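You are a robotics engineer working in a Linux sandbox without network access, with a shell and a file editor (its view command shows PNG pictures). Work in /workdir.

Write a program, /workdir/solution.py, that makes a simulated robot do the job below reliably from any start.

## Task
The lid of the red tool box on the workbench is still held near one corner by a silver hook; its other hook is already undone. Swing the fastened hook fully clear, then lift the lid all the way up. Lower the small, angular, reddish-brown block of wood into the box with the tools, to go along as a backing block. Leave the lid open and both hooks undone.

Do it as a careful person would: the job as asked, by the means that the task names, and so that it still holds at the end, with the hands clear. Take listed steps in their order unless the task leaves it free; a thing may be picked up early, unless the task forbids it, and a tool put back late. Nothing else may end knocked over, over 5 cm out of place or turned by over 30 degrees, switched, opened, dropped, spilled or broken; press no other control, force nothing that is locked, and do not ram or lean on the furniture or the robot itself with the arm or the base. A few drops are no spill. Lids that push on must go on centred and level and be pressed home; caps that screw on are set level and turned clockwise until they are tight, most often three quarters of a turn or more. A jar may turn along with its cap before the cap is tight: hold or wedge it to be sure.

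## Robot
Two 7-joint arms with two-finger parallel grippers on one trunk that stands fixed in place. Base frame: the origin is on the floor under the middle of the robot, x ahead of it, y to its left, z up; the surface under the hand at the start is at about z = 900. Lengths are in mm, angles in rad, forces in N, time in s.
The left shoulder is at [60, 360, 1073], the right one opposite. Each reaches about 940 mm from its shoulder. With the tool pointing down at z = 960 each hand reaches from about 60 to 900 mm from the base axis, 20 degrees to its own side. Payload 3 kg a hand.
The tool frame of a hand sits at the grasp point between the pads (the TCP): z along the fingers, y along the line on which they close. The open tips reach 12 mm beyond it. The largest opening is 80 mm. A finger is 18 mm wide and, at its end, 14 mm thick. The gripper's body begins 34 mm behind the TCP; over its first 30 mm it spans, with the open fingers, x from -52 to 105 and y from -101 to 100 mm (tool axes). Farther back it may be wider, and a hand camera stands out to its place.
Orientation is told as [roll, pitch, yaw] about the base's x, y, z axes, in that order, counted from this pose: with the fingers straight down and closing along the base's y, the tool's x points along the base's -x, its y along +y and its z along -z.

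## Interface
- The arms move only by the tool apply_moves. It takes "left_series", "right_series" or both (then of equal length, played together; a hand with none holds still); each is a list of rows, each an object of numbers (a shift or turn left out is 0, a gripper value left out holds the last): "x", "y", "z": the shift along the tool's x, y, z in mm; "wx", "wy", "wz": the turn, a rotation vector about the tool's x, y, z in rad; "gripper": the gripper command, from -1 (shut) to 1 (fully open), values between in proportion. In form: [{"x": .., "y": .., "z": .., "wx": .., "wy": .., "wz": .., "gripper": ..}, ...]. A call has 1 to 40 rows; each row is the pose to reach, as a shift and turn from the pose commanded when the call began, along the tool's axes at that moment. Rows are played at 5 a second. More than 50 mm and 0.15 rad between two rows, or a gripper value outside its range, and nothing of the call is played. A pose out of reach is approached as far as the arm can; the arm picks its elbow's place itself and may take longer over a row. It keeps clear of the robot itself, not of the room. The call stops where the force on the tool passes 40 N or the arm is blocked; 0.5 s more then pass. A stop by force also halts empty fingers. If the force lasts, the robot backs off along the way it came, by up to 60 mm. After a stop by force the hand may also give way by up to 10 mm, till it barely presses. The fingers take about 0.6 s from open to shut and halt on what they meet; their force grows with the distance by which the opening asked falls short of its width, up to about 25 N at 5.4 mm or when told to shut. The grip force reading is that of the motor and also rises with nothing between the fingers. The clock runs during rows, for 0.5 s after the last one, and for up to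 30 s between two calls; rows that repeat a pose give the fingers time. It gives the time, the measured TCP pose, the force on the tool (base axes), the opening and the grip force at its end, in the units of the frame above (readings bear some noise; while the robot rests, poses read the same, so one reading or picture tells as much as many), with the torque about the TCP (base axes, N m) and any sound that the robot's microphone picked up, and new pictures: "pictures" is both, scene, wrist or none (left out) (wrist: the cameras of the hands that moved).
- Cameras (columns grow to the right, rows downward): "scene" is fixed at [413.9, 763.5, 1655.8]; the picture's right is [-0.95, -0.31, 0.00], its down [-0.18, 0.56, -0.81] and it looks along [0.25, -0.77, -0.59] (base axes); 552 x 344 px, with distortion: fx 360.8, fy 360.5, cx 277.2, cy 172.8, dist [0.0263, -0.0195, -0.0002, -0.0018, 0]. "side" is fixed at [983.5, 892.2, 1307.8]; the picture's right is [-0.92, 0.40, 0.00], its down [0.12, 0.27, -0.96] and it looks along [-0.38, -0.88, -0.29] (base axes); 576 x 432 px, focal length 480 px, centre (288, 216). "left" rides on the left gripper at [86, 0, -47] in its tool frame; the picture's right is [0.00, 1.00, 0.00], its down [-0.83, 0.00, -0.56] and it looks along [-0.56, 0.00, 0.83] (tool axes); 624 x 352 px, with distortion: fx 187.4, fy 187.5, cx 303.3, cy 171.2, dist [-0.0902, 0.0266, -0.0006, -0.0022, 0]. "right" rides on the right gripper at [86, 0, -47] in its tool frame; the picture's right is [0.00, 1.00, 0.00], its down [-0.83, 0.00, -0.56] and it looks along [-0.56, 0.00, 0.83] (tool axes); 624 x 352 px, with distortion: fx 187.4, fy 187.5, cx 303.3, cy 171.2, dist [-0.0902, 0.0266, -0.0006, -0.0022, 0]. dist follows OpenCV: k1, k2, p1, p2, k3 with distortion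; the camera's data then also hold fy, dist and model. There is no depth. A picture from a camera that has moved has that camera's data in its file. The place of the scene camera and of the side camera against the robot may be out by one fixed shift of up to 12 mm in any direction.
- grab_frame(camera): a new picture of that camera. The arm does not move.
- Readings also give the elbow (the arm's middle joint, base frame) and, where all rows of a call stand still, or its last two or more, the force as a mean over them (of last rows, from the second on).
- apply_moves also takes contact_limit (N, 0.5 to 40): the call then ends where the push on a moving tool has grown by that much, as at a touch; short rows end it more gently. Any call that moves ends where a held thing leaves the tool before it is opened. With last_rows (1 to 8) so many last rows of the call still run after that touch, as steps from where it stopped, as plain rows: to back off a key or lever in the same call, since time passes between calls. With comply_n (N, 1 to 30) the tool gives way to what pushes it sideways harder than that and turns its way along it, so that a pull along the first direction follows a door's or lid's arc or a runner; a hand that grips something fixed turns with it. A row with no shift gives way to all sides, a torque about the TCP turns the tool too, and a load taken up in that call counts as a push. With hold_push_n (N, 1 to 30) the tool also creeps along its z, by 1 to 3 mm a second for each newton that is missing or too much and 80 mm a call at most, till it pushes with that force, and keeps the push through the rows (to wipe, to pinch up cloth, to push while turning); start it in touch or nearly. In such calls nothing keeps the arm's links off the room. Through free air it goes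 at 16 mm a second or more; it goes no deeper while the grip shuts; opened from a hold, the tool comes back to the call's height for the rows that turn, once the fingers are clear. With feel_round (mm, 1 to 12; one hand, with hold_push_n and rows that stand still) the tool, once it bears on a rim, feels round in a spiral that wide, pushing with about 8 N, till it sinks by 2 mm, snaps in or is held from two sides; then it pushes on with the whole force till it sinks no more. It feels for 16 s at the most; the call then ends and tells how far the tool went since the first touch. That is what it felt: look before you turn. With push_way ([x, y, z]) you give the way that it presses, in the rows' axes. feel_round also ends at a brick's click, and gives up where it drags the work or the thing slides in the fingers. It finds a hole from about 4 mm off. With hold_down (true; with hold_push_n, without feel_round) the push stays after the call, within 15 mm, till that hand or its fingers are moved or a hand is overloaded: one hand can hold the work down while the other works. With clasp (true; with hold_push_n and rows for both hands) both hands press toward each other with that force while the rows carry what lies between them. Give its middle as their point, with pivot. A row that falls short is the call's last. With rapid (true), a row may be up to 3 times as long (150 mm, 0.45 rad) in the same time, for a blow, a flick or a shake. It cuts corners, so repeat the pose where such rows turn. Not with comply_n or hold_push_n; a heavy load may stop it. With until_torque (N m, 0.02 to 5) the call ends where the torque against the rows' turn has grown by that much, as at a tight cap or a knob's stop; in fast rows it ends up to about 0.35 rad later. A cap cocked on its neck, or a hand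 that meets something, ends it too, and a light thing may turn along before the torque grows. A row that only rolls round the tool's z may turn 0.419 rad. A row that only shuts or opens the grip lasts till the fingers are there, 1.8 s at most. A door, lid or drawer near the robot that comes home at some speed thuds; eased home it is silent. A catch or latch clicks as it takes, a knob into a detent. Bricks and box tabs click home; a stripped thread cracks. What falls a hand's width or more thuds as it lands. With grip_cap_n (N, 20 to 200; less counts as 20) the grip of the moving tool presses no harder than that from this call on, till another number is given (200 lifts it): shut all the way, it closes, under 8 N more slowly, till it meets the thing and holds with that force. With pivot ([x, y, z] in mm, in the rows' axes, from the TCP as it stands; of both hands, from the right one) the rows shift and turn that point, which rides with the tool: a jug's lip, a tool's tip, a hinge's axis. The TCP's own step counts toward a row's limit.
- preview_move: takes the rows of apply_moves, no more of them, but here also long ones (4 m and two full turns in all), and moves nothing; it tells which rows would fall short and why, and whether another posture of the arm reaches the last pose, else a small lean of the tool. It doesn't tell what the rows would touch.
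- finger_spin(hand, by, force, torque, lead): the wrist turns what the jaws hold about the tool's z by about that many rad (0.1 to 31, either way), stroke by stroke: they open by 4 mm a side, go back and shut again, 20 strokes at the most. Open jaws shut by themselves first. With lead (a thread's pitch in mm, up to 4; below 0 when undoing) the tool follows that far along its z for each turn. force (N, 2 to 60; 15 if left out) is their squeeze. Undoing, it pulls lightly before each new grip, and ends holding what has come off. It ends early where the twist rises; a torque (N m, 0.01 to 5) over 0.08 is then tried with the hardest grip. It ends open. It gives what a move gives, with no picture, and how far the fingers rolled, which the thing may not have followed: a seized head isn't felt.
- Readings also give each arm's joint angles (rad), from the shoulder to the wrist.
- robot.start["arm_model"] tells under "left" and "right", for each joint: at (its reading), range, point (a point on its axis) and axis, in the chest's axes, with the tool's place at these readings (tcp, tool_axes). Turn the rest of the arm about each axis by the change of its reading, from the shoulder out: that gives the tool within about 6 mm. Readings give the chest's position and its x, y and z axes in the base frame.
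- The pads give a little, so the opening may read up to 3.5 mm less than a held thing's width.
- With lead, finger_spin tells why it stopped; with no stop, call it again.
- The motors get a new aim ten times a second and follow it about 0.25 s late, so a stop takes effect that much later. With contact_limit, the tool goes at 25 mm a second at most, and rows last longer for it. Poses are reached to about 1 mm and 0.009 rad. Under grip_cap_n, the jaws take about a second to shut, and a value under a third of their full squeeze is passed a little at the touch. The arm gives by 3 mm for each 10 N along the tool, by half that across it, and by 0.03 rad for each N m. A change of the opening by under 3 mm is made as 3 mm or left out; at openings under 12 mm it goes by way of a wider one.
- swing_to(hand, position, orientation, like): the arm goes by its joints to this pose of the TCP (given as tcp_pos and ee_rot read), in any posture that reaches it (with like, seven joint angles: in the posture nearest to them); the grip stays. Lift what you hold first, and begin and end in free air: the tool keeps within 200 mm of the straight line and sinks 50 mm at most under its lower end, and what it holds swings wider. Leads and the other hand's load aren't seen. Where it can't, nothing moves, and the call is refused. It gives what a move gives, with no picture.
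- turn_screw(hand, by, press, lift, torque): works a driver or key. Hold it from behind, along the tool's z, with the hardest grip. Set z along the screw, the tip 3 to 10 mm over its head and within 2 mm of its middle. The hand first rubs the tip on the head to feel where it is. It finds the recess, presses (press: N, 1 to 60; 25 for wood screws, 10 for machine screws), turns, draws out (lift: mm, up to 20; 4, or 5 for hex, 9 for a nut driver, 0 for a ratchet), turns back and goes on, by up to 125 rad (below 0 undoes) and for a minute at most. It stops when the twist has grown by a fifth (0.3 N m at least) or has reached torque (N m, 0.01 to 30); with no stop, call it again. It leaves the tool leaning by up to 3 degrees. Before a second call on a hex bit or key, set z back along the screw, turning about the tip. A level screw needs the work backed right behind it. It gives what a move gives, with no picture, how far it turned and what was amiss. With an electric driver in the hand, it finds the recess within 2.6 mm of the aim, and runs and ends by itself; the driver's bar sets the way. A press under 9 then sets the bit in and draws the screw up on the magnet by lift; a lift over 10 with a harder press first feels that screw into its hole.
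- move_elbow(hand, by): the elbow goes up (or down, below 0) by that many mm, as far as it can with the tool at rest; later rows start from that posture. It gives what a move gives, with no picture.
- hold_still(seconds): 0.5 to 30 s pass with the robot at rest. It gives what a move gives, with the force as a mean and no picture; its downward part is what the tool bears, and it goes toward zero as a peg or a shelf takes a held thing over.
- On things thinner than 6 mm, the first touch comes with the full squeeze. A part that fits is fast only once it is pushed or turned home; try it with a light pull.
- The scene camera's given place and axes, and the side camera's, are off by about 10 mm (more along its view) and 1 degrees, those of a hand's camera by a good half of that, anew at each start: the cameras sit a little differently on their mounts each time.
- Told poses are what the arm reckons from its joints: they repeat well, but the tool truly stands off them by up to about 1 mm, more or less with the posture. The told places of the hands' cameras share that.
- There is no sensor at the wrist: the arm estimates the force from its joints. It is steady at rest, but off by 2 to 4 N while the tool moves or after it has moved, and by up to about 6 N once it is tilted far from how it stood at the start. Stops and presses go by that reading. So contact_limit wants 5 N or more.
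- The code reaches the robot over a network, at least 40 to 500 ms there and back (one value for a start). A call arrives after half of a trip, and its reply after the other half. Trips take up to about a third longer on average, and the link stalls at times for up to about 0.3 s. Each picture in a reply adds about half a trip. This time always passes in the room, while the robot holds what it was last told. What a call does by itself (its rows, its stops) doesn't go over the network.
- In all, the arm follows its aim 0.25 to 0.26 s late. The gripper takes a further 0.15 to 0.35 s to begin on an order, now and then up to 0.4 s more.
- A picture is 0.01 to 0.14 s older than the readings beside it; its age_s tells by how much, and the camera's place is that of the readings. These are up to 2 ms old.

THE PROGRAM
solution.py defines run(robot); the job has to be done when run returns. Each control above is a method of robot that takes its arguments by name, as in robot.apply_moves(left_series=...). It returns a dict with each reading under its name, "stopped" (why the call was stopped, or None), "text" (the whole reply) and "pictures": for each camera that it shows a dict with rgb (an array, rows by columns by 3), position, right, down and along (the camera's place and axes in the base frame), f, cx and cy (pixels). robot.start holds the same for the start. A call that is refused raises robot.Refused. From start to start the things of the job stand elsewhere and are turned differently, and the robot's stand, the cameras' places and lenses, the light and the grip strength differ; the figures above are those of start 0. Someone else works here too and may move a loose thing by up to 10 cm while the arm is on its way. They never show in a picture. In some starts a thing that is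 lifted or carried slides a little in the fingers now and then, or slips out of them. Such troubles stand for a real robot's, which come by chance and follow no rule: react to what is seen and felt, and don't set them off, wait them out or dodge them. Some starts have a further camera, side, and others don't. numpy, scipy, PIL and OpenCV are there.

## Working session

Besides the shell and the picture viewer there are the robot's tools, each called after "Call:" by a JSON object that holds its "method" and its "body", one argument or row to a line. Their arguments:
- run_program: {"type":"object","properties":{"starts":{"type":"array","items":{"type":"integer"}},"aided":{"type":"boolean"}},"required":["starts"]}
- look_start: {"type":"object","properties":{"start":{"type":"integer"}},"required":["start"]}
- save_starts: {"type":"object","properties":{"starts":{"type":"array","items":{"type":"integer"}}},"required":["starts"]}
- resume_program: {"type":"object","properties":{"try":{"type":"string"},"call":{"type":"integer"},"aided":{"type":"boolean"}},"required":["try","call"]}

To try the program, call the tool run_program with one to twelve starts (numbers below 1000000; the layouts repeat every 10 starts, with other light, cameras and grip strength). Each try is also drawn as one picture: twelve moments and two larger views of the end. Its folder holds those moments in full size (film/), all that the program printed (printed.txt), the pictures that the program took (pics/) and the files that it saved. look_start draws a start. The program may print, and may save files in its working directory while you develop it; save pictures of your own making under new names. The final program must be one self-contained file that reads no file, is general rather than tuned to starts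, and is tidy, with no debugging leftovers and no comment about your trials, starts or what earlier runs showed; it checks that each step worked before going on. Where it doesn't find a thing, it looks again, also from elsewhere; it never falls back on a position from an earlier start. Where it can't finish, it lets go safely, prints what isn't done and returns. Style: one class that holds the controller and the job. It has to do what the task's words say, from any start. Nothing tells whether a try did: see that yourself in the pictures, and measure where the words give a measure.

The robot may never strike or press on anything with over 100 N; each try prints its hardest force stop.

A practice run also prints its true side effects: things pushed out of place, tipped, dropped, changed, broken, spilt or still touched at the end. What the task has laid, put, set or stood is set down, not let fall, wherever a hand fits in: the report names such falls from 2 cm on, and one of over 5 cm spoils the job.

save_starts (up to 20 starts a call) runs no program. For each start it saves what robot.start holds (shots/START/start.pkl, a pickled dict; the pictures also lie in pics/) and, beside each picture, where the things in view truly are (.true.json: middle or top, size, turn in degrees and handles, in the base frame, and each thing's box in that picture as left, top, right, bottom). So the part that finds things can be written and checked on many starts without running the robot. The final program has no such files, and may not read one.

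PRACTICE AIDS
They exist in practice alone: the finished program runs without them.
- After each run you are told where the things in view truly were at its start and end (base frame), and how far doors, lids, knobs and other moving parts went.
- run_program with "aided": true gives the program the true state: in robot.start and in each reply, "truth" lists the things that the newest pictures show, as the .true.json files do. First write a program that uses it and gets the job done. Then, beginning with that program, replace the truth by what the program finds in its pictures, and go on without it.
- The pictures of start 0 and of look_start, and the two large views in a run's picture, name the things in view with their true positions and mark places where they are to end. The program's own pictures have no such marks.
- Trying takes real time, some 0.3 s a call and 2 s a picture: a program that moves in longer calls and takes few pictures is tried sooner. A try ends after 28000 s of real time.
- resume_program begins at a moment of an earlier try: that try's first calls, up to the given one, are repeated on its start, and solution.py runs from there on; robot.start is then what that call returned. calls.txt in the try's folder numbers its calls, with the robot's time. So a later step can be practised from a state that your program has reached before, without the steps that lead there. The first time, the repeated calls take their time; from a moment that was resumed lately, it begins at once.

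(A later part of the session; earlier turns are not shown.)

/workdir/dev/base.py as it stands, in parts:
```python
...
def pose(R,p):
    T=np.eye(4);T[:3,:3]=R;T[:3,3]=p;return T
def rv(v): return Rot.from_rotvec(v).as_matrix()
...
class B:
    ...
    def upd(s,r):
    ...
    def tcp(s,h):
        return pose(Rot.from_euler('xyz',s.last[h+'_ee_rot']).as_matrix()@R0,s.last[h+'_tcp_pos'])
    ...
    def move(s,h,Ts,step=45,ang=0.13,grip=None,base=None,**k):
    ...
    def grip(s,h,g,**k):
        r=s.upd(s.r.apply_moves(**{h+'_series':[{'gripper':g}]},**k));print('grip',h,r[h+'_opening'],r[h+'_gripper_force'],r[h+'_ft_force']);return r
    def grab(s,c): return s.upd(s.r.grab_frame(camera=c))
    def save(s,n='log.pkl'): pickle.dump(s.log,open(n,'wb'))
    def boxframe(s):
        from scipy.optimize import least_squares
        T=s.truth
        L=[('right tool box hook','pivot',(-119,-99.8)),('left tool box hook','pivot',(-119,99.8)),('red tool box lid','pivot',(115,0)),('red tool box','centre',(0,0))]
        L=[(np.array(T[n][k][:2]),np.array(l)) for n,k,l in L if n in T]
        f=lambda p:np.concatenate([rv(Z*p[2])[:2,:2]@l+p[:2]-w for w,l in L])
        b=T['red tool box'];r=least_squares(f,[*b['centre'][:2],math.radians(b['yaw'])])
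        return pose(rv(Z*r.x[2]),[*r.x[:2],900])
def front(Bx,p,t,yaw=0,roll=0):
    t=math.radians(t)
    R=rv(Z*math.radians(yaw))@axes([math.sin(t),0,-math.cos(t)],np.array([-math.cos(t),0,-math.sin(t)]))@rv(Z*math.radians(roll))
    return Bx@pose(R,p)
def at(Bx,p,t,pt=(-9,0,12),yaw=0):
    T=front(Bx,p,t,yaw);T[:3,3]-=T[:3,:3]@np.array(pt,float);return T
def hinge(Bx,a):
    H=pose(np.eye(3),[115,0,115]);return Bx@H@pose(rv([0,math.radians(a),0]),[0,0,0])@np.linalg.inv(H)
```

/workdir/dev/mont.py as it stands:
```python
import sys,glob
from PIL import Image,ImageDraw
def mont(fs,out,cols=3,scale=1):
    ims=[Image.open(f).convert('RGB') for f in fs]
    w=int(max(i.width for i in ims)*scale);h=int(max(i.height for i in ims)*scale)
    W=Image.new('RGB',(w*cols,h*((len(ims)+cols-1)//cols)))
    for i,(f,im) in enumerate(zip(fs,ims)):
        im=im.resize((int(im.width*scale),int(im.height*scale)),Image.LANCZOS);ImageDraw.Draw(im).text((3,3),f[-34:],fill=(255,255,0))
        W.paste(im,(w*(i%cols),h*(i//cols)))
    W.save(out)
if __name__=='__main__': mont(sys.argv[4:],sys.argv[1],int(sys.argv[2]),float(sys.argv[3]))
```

View /tmp/m.png

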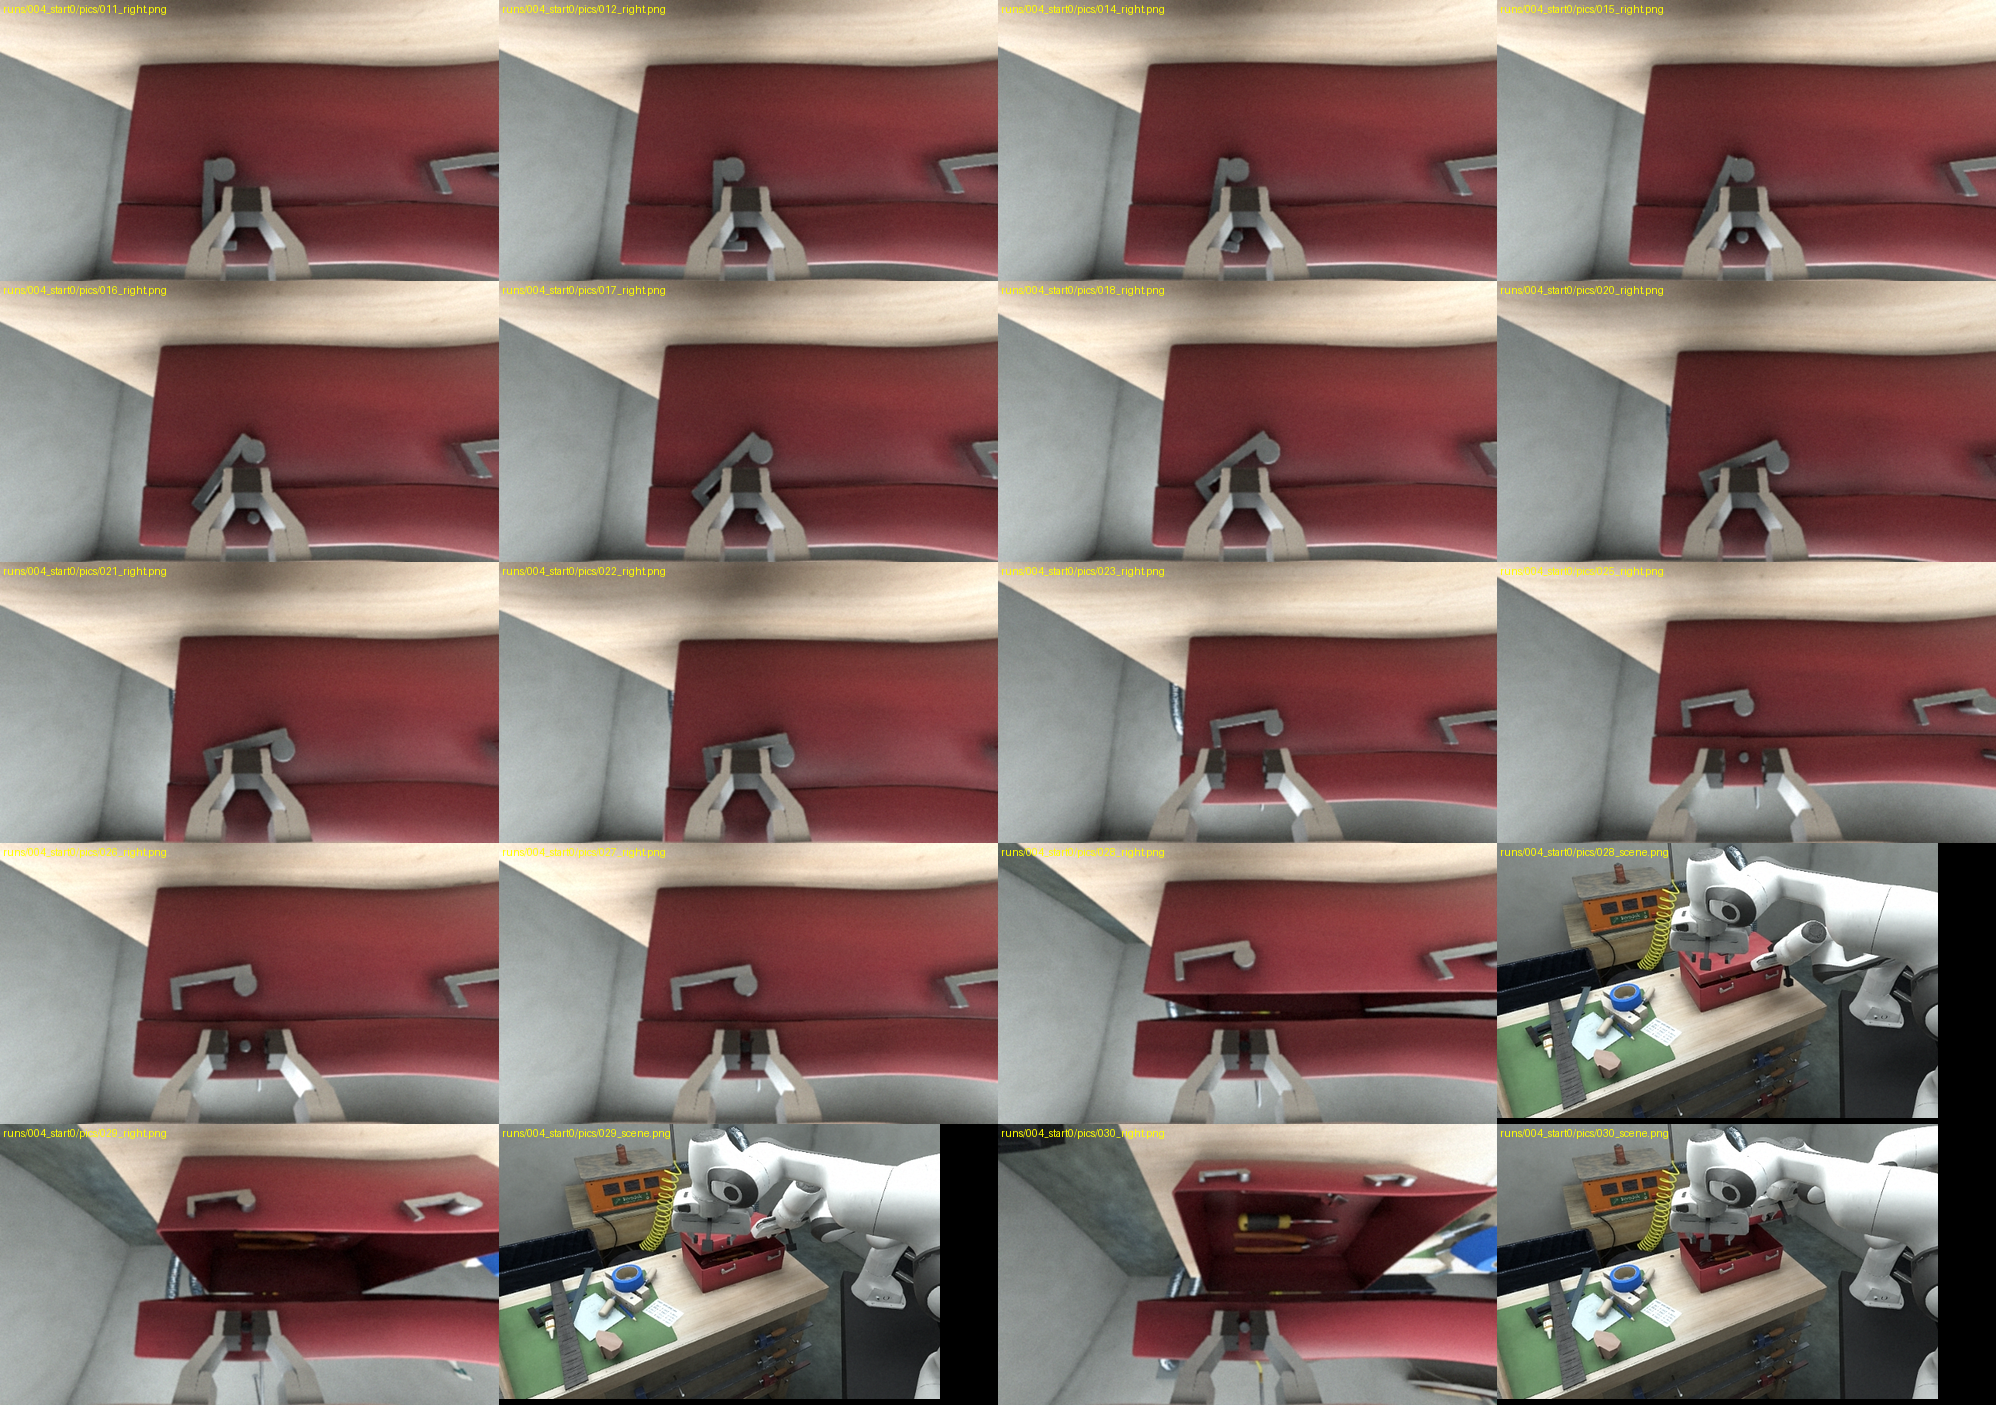

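```bash
cd /workdir; tail -3 runs/004_start0/calls.txt; cat > dev/e4.py <<'E'
def run(robot):
    b=B(robot)
    Bx=pose(rv(Z*math.radians(-46.6)),[659,-160,900])
    b.grab('scene');b.grab('right')
    print({k:v for k,v in b.truth.items() if 'hook' not in k})
    Bx=b.boxframe();I=np.linalg.inv(Bx)
    def rep():
        T=I@b.tcp('right');print('   K',np.round((T@[-9,0,12,1])[:3],1),'Fbox',np.round(I[:3,:3]@b.last['right_ft_force'],1),{k[:12]:v.get('now') for k,v in b.truth.items() if 'tool box' in k},b.truth['red tool box']['centre'],b.truth['red tool box lid']['now'])
    b.grip('right',-.4,pictures='both');rep()
    b.upd(robot.hold_still(seconds=3));b.grab('scene');rep()
    b.save()
E
cat dev/base.py dev/e4.py > solution.py
```

```text
23 34.6 s apply_moves
24 36.4 s apply_moves
25 38.1 s apply_moves
```

Call:
{"method": "resume_program", "body": {
  "try": "004_start0",
  "call": 25,
  "aided": true
}}

```text
start 0: the program ran to its end; ended at 44 s after 5 calls; force stops 0; side effects: tool box lid was not taken as far as it goes; picture: runs/005_start0/film.png
truly, at the start (base frame, mm): right tool box hook middle [501.0, -145.0, 1007.0], turned to 0.0 degrees (shut 0.0, open 80.0); red tool box lid middle [659.0, -159.0, 1049.0], turned to -0.0 degrees (shut 0.0, open 105.0); mahogany offcut middle [882.0, 373.0, 933.0], turned -180.0 degrees; red tool box middle [659.0, -160.0, 957.0], turned -47.0 degrees; left tool box hook middle [637.0, -17.0, 988.0], turned to 80.0 degrees (shut 0.0, open 80.0)
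truly, at the end (base frame, mm): right tool box hook middle [492.0, -154.0, 988.0], turned to 80.0 degrees (shut 0.0, open 80.0); red tool box lid middle [659.0, -159.0, 1049.0], turned to -0.0 degrees (shut 0.0, open 105.0); mahogany offcut middle [882.0, 373.0, 933.0], turned -180.0 degrees; red tool box middle [659.0, -160.0, 957.0], turned -47.0 degrees; left tool box hook middle [637.0, -17.0, 988.0], turned to 80.0 degrees (shut 0.0, open 80.0); fret spacing card middle [811.0, 176.0, 902.0], turned 163.0 degrees; blue masking tape roll middle [971.0, 121.0, 971.0], turned -135.0 degrees; blue pencil middle [921.0, 220.0, 906.0], turned 153.0 degrees; outer handscrew handle middle [934.0, 48.0, 926.0], turned to -0.0 degrees (shut 0.0, open 360.0)
truly, parts that move: right tool box hook turns from 0 (shut) to 80 (open) degrees: 0 at the start, 0 to 80 on the way, 80 at the end; red tool box lid turns from 0 (shut) to 105 (open) degrees: -0 at the start, -0 to 30.1 on the way, -0 at the end; left tool box hook turns from 0 (shut) to 80 (open) degrees: 80 at the start, 80 to 80 on the way, 80 at the end; outer handscrew handle turns from 0 (shut) to 360 (open) degrees: -0 at the start, -0 to -0 on the way, -0 at the end; blue bar clamp handle turns from 0 (shut) to 360 (open) degrees: -0 at the start, -0 to -0 on the way, -0 at the end; blue bar clamp pad slides from 0 (shut) to 25 (open) mm: -0 at the start, -0 to -0 on the way, -0 at the end; blue bar clamp jaw slides from 0 (shut) to 420 (open) mm: 0 at the start, 0 to 0 on the way, 0 at the end; grey bar clamp handle turns from 0 (shut) to 360 (open) degrees: 0 at the start, 0 to 0 on the way, 0 at the end
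{'red tool box lid': {'name': 'red tool box lid', 'centre': [681.0, -183.0, 1102.0], 'moves': 'turns', 'axis': [0.73, 0.69, 0.0], 'pivot': [738.0, -243.0, 1015.0], 'now': 30.1, 'shut_open': [0.0, 105.0]}, 'mahogany offcut': {'name': 'mahogany offcut', 'centre': [882.0, 373.0, 933.0], 'size': [95.0, 57.0, 61.0], 'yaw': -180.0, 'tilt': 0, 'foot_top_z': [902.0, 963.0]}, 'red tool box': {'name': 'red tool box', 'centre': [659.0, -160.0, 957.0], 'size': [226.0, 360.0, 115.0], 'yaw': -47.0, 'tilt': 0, 'foot_top_z': [900.0, 1015.0]}, 'flat screwdriver': {'name': 'flat screwdriver', 'centre': [656.0, -156.0, 919.0], 'size': [214.0, 34.0, 31.0], 'yaw': 43.0, 'tilt': 0, 'foot_top_z': [904.0, 935.0], 'handles': [[612.0, -197.0, 919.0]]}, 'adjustable spanner': {'name': 'adjustable spanner', 'centre': [613.0, -110.0, 912.0], 'size': [208.0, 56.0, 15.0], 'yaw': 43.0, 'tilt': 0, 'foot_top_z': [904.0, 919.0], 'handles': [[585.0, -135.0, 909.0]]}, 'water pump pliers': {'name': 'water pump pliers', 'centre': [701.0, -203.0, 912.0], 'size': [243.0, 58.0, 17.0], 'yaw': 43.0, 'tilt': 1, 'foot_top_z': [902.0, 921.0], 'handles': [[660.0, -241.0, 911.0]]}, 'fret spacing card': {'name': 'fret spacing card', 'centre': [811.0, 176.0, 902.0], 'size': [127.0, 76.0, 0.0], 'yaw': 163.0, 'tilt': 0, 'foot_top_z': [902.0, 903.0]}, 'blue masking tape roll': {'name': 'blue masking tape roll', 'centre': [971.0, 121.0, 971.0], 'size': [104.0, 104.0, 48.0], 'yaw': -135.0, 'tilt': 0, 'foot_top_z': [946.0, 995.0]}, 'blue pencil': {'name': 'blue pencil', 'centre': [921.0, 220.0, 906.0], 'size': [107.0, 9.0, 8.0], 'yaw': 153.0, 'tilt': 0, 'foot_top_z': [902.0, 910.0]}, 'outer handscrew handle': {'name': 'outer handscrew handle', 'centre': [934.0, 48.0, 926.0], 'handles': [[936.0, 27.0, 925.0]], 'moves': 'turns',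 'axis': [0.1, -1.0, -0.01], 'pivot': [931.0, 81.0, 926.0], 'now': -0.0, 'shut_open': [0.0, 360.0]}}
grip right 23.8 0.0 [-1.7, 0.3, 0.7]
   K [-76.1 -99.5 242.9] Fbox [-1.4 -1.   0.7] {'right tool b': 80.0, 'red tool box': None, 'left tool bo': 80.0} [659.0, -160.0, 957.0] -0.0
   K [-76.2 -99.5 242.9] Fbox [-1.3 -1.   0.8] {'right tool b': 80.0, 'red tool box': None, 'left tool bo': 80.0} [659.0, -160.0, 957.0] -0.0
```

```bash
cd /workdir; cat > dev/e5.py <<'E'
def run(robot):
    b=B(robot)
    b.grab('left')
    Bx=b.boxframe();I=np.linalg.inv(Bx)
    def rep():
        T=I@b.tcp('right');print('   K',np.round((T@[-9,0,12,1])[:3],1),'Fbox',np.round(I[:3,:3]@b.last['right_ft_force'],1),{k[:12]:v.get('now') for k,v in b.truth.items() if 'tool box' in k},b.truth['red tool box']['centre'],b.truth['red tool box lid']['now'])
    c=np.array(b.truth['mahogany offcut']['centre'])
    b.move('left',front(Bx,[-250,200,330],10,0))
    for y,t,d,dz in [(0,10,60,150),(0,0,10,110),(0,15,50,60),(40,15,50,70),(80,10,50,70),(120,0,50,70),(60,0,-40,110),(-40,15,50,70),(-80,10,50,70),(-120,0,50,70),(-60,0,-40,110),(0,10,100,250)]:
        dd=-d*np.array([math.cos(math.radians(y)),math.sin(math.radians(y)),0])+dz*Z
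        T=front(np.eye(4),c+dd,t,y)
        b.move('left',[T,T,T],pictures='wrist')
    b.move('right',front(Bx,[-190,-100,300],20,0),grip=-1)
    b.move('right',at(Bx,[-140,-85,110],50))
    b.move('right',at(Bx,[-116,-85,110],50),step=5)
    b.move('right',[at(Bx,[-116,v,z],50) for v,z in((-116,110),(-124,102),(-124,90))],step=3,contact_limit=6)
    b.move('right',at(Bx,[-140,-124,115],50),grip=-.4,pictures='wrist');rep()
    c=(0,0,9.5);t0,t1=60,15;s=-113-8.7
    b.move('right',at(Bx,[-140,-100,130],t0,c));rep()
    b.move('right',at(Bx,[s,-100,130],t0,c),step=5,pictures='wrist');rep()
    b.grip('right',-1,pictures='wrist');rep()
    prev=0;base=b.tcp('right')
    for a in (15,30,45,60,75,90,104):
        Ts=[at(hinge(Bx,x),[s,-100,130],t0+x*(105-t0+t1)/105,c) for x in np.linspace(prev,a,6)[1:]]
        b.move('right',Ts,pictures='wrist',base=base);rep();prev=a;base=Ts[-1]
    b.grip('right',-.4,pictures='wrist');rep()
    b.move('right',b.tcp('right')@pose(np.eye(3),[0,0,-50]),grip=1,pictures='wrist');rep()
    for p,t,y in [([-60,-100,380],0,0),([-30,0,260],0,0),([-20,0,200],-15,0),([0,-60,200],0,90),([0,-20,260],0,90)]:
        T=front(Bx,p,t,y);b.move('right',[T,T],pictures='both')
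    b.save()
E
cat dev/base.py dev/e5.py > solution.py
```

```text
(no output)
```

Call:
{"method": "run_program", "body": {
  "starts": [1],
  "aided": true
}}

```text
start 1: the program ran to its end; ended at 72 s after 36 calls; force stops 0; side effects: none; picture: runs/006_start1/film.png
truly, at the start (base frame, mm): right tool box hook middle [455.0, -81.0, 1007.0], turned to 0.0 degrees (shut 0.0, open 80.0); red tool box lid middle [612.0, -65.0, 1049.0], turned to -0.0 degrees (shut 0.0, open 105.0); mahogany offcut middle [834.0, 302.0, 933.0], turned -115.0 degrees; red tool box middle [612.0, -65.0, 957.0], turned -36.0 degrees; left tool box hook middle [564.0, 71.0, 988.0], turned to 80.0 degrees (shut 0.0, open 80.0)
truly, at the end (base frame, mm): right tool box hook middle [447.0, -91.0, 988.0], turned to 80.0 degrees (shut 0.0, open 80.0); red tool box lid middle [756.0, -168.0, 1118.0], turned to 105.0 degrees (shut 0.0, open 105.0); mahogany offcut middle [834.0, 302.0, 933.0], turned -115.0 degrees; red tool box middle [613.0, -65.0, 957.0], turned -36.0 degrees; left tool box hook middle [564.0, 72.0, 988.0], turned to 80.0 degrees (shut 0.0, open 80.0); flat screwdriver middle [608.0, -62.0, 919.0], turned 54.0 degrees; water pump pliers middle [662.0, -99.0, 912.0], turned 54.0 degrees; adjustable spanner middle [557.0, -25.0, 912.0], turned 54.0 degrees; fret spacing card middle [776.0, 141.0, 902.0], turned 163.0 degrees; blue pencil middle [886.0, 185.0, 906.0], turned 153.0 degrees; inner handscrew handle middle [956.0, 185.0, 927.0], turned to -0.0 degrees (shut 0.0, open 360.0); blue masking tape roll middle [936.0, 85.0, 971.0], turned -135.0 degrees; wooden handscrew clamp middle [952.0, 128.0, 925.0], turned 162.0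 degrees; spiral notepad middle [994.0, 230.0, 905.0], turned 159.0 degrees; outer handscrew handle middle [899.0, 13.0, 926.0], turned to -0.0 degrees (shut 0.0, open 360.0); handscrew jaw middle [951.0, 76.0, 925.0], turned to -0.0 degrees (shut -12.0, open 38.0)
truly, parts that move: right tool box hook turns from 0 (shut) to 80 (open) degrees: 0 at the start, 0 to 80 on the way, 80 at the end; red tool box lid turns from 0 (shut) to 105 (open) degrees: -0 at the start, -0 to 105 on the way, 105 at the end; left tool box hook turns from 0 (shut) to 80 (open) degrees: 80 at the start, 80 to 80 on the way, 80 at the end; inner handscrew handle turns from 0 (shut) to 360 (open) degrees: -0 at the start, -0 to -0 on the way, -0 at the end; handscrew jaw turns from -12 (shut) to 38 (open) degrees: -0 at the start, -0 to -0 on the way, -0 at the end; outer handscrew handle turns from 0 (shut) to 360 (open) degrees: -0 at the start, -0 to -0 on the way, -0 at the end; blue bar clamp handle turns from 0 (shut) to 360 (open) degrees: -0 at the start, -0 to -0 on the way, -0 at the end; blue bar clamp pad slides from 0 (shut) to 25 (open) mm: -0 at the start, -0 to -0 on the way, -0 at the end
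one, 'left tool bo': 80.0} [613.0, -65.0, 957.0] 29.5
right t 50.5 err [-1.   0.9  0.5] 0.004 F [-1.8, 2.6, 1.4] op 6.5 35.1 q [-0.401, -0.52, 0.925, 2.203, -0.278, 0.962, 1.267] None
   K [-34.6 -99.8 297.5] Fbox [-3.   1.1  1.4] {'right tool b': 80.0, 'red tool box': None, 'left tool bo': 80.0} [613.0, -65.0, 957.0] 44.5
right t 52.3 err [-0.7  1.   1.6] 0.006 F [-0.2, 4.9, 0.9] op 6.5 35.0 q [-0.443, -0.38, 0.86, 2.037, -0.253, 1.054, 1.138] None
   K [ 17.3 -99.6 332. ] Fbox [-3.   3.9  0.9] {'right tool b': 80.0, 'red tool box': None, 'left tool bo': 80.0} [613.0, -65.0, 957.0] 59.5
right t 54.0 err [-0.1  0.3  2.2] 0.004 F [0.8, 3.0, 4.2] op 6.5 35.6 q [-0.501, -0.195, 0.85, 1.843, -0.276, 1.159, 1.058] None
   K [ 77.1 -99.8 351.7] Fbox [-1.1  2.9  4.2] {'right tool b': 80.0, 'red tool box': None, 'left tool bo': 80.0} [613.0, -65.0, 957.0] 74.7
right t 55.8 err [0.  0.2 2.5] 0.004 F [0.4, 3.2, 7.2] op 6.5 34.9 q [-0.517, 0.038, 0.853, 1.627, -0.349, 1.281, 1.021] None
   K [139.2 -99.8 355.2] Fbox [-1.5  2.8  7.2] {'right tool b': 80.0, 'red tool box': None, 'left tool bo': 80.0} [613.0, -65.0, 957.0] 89.6
right t 57.8 err [ 0.8 -0.5  2.5] 0.006 F [2.9, 0.7, 7.8] op 6.5 35.1 q [-0.468, 0.265, 0.822, 1.403, -0.415, 1.398, 0.981] None
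   K [197.1 -99.9 343.6] Fbox [1.9 2.3 7.8] {'right tool b': 80.0, 'red tool box': None, 'left tool bo': 80.0} [613.0, -65.0, 957.0] 103.8
grip right 23.5 0.0 [-1.0, -0.5, 1.3]
   K [197.6 -99.9 343.3] Fbox [-0.5 -1.   1.3] {'right tool b': 80.0, 'red tool box': None, 'left tool bo': 80.0} [613.0, -65.0, 957.0] 105.0
right t 61.4 err [-1.2  0.5 -2.7] 0.004 F [0.9, 0.6, 1.4] op 80.0 0.0 q [-0.422, 0.271, 0.819, 1.274, -0.415, 1.524, 0.97] None
   K [ 182.9 -100.4  388.8] Fbox [0.4 1.  1.4] {'right tool b': 80.0, 'red tool box': None, 'left tool bo': 80.0} [613.0, -65.0, 957.0] 105.0
right t 63.7 err [-0.   0.8 -0.2] 0.005 F [-0.3, -0.2, 0.0] op 80.0 0.2 q [-0.417, -0.206, 0.817, 1.682, 0.145, 1.6, 1.018] None
right t 65.7 err [-0.4 -0.5 -0.7] 0.003 F [1.0, 0.9, 0.4] op 80.0 0.0 q [-0.323, 0.265, 0.974, 1.628, -0.223, 1.367, 1.304] None
right t 67.1 err [ 0.5 -0.1  0.3] 0.005 F [-0.5, -0.3, 2.8] op 80.0 0.0 q [-0.342, 0.424, 0.953, 1.618, -0.098, 1.372, 1.23] None
right t 70.8 err [ 0.  -0.  -0.4] 0.004 F [1.1, -0.5, -0.6] op 80.0 0.1 q [-0.838, 0.222, 1.363, 1.922, -0.234, 1.18, -0.34] None
right t 72.2 err [-0.2  0.6  0.5] 0.005 F [-1.2, -0.8, 1.3] op 80.0 0.2 q [-0.574, 0.353, 1.232, 1.641, -0.342, 1.391, -0.248] None
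```

```bash
cd /workdir; grep -v '^    \[' runs/006_start1/printed.txt | cut -c1-175 | head -30;  python3 dev/mont.py /tmp/m.png 4 0.8 $(ls runs/006_start1/pics/*.png | tail -22); python3 dev/mont.py /tmp/m2.png 3 1 $(ls runs/006_start1/pics/*left.png | tail -12)
```

```text
left t 2.1 err [ 0.1 -0.7  0.3] 0.005 F [-0.3, -1.1, 0.2] op 80.0 0.0 q [0.236, -0.354, -0.01, 2.079, 0.066, 1.257, -0.417] None
left t 4.5 err [-0.5  1.  -0.9] 0.004 F [0.0, -0.4, 1.1] op 80.0 0.1 q [0.143, 0.421, -0.075, 1.508, 0.024, 1.037, 0.068] None
left t 6.1 err [0.4 0.  0.1] 0.004 F [-0.2, -0.5, 1.6] op 80.0 0.1 q [0.108, 0.82, -0.063, 0.908, 0.047, 1.421, 0.056] None
left t 7.9 err [-0.6  0.7  0.2] 0.007 F [0.9, 0.3, 0.2] op 80.0 0.0 q [0.15, 0.49, -0.079, 1.667, 0.021, 0.723, 0.079] None
left t 10.2 err [ 0.  -0.7  0.1] 0.007 F [-0.8, 1.0, 1.4] op 80.0 0.1 q [0.375, 0.588, -0.272, 1.48, -0.066, 0.918, 0.89] None
left t 12.6 err [ 0.1  0.  -0.5] 0.006 F [-0.8, -0.5, 1.7] op 80.0 0.1 q [0.365, 0.869, -0.337, 0.974, 0.089, 1.319, 1.517] None
left t 14.1 err [-15.3  -2.4  -0.8] 0.299 F [1.1, 1.1, 0.6] op 80.0 0.0 q [0.257, 1.087, -0.325, 0.562, 0.211, 1.527, 1.894] None
left t 15.7 err [ -5.5 -33.9 -16.9] 0.312 F [0.3, -1.5, 1.6] op 80.0 0.1 q [0.136, 1.119, -0.222, 0.428, 0.171, 1.597, 1.403] None
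left t 20.1 err [-0.1  0.4  0. ] 0.004 F [1.0, -0.2, 1.1] op 80.0 0.1 q [-0.119, 0.543, 0.152, 1.545, 0.112, 0.859, -0.757] None
left t 22.4 err [-0.2  0.2 -0.1] 0.002 F [-0.3, -0.3, 1.2] op 80.0 0.1 q [-0.18, 0.787, 0.246, 1.101, -0.003, 1.237, -1.4] None
left t 24.4 err [-5.6  1.4 -0.2] 0.104 F [0.0, -0.5, 0.9] op 80.0 0.0 q [-0.058, 1.121, 0.239, 0.485, -0.192, 1.55, -1.941] None
left t 25.8 err [ -2.1  54.5 -27.8] 0.65 F [-0.6, -0.2, 0.9] op 80.0 0.0 q [-0.007, 1.121, 0.19, 0.449, -0.155, 1.573, -1.621] None
left t 29.8 err [-0.1 -0.5 -0.1] 0.001 F [0.7, 0.3, 1.2] op 80.0 0.1 q [0.012, 0.262, 0.093, 1.484, -0.044, 1.223, 0.112] None
right t 31.9 err [-0.7 -0.1 -0.8] 0.005 F [0.6, 0.8, 0.2] op 0.0 26.5 q [0.12, -0.415, 0.656, 2.119, -0.101, 1.286, 1.393] None
right t 33.9 err [0.4 0.5 1.2] 0.005 F [-2.4, 1.1, -1.1] op 0.0 27.4 q [-0.492, -0.267, 1.4, 2.396, -0.792, 0.922, 2.065] None
right t 35.6 err [ 0.4 -0.3 -0.4] 0.003 F [0.9, 1.4, -1.9] op 0.0 27.0 q [-0.606, -0.398, 1.44, 2.419, -0.691, 0.796, 1.967] None
right t 40.0 err [-0.7  0.7  6.5] 0.005 F [1.4, 3.0, 2.3] op 0.0 26.5 q [-0.51, -0.634, 1.365, 2.578, -0.428, 0.644, 1.796] stopped in row 19 (right hand): the force on the to
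right t 41.3 err [ 0.4 -0.4 -0.1] 0.006 F [-0.2, -0.1, 0.0] op 24.0 0.1 q [-0.394, -0.641, 1.295, 2.566, -0.382, 0.723, 1.77] None
   K [-139.5 -124.1  114.8] Fbox [-0.1 -0.2  0. ] {'right tool b': 80.0, 'red tool box': None, 'left tool bo': 80.0} [612.0, -65.0, 957.0] -0.0
right t 42.5 err [ 0.3 -0.3 -0.5] 0.009 F [-1.1, 0.0, 0.4] op 24.0 0.0 q [-0.534, -0.794, 1.433, 2.482, -0.387, 0.747, 1.778] None
   K [-132.9 -100.1  136.1] Fbox [-0.9 -0.6  0.4] {'right tool b': 80.0, 'red tool box': None, 'left tool bo': 80.0} [612.0, -65.0, 957.0] -0.0
right t 43.9 err [0.  0.7 1. ] 0.005 F [-1.1, 1.8, 0.4] op 24.0 0.1 q [-0.572, -0.798, 1.428, 2.491, -0.405, 0.698, 1.78] None
   K [-115.4  -99.5  137.5] Fbox [-1.9  0.8  0.4] {'right tool b': 80.0, 'red tool box': None, 'left tool bo': 80.0} [612.0, -65.0, 957.0] -0.0
grip right 6.5 35.1 [-0.9, 1.4, 0.8]
   K [-115.4  -99.8  137.5] Fbox [-1.5  0.6  0.8] {'right tool b': 80.0, 'red tool box': None, 'left tool bo': 80.0} [613.0, -65.0, 957.0] -0.0
right t 47.0 err [-0.7  0.7 -0.7] 0.009 F [-1.3, 3.4, -3.2] op 6.5 34.9 q [-0.452, -0.705, 1.211, 2.442, -0.368, 0.777, 1.6] None
   K [-103.3  -99.8  195.8] Fbox [-3.   2.  -3.2] {'right tool b': 80.0, 'red tool box': None, 'left tool bo': 80.0} [613.0, -65.0, 957.0] 14.5
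right t 48.8 err [-1.   0.8  0.2] 0.007 F [-3.3, 3.1, -1.0] op 6.5 35.1 q [-0.396, -0.621, 1.037, 2.342, -0.318, 0.867, 1.422] None
   K [-75.8 -99.8 251.4] Fbox [-4.5  0.6 -1. ] {'right tool b': 80.0, 'red tool box': None, 'left tool bo': 80.0} [613.0, -65.0, 957.0] 29.5
right t 50.5 err [-1.   0.9  0.5] 0.004 F [-1.8, 2.6, 1.4] op 6.5 35.1 q [-0.401, -0.52, 0.925, 2.203, -0.278, 0.962, 1.267] None
```

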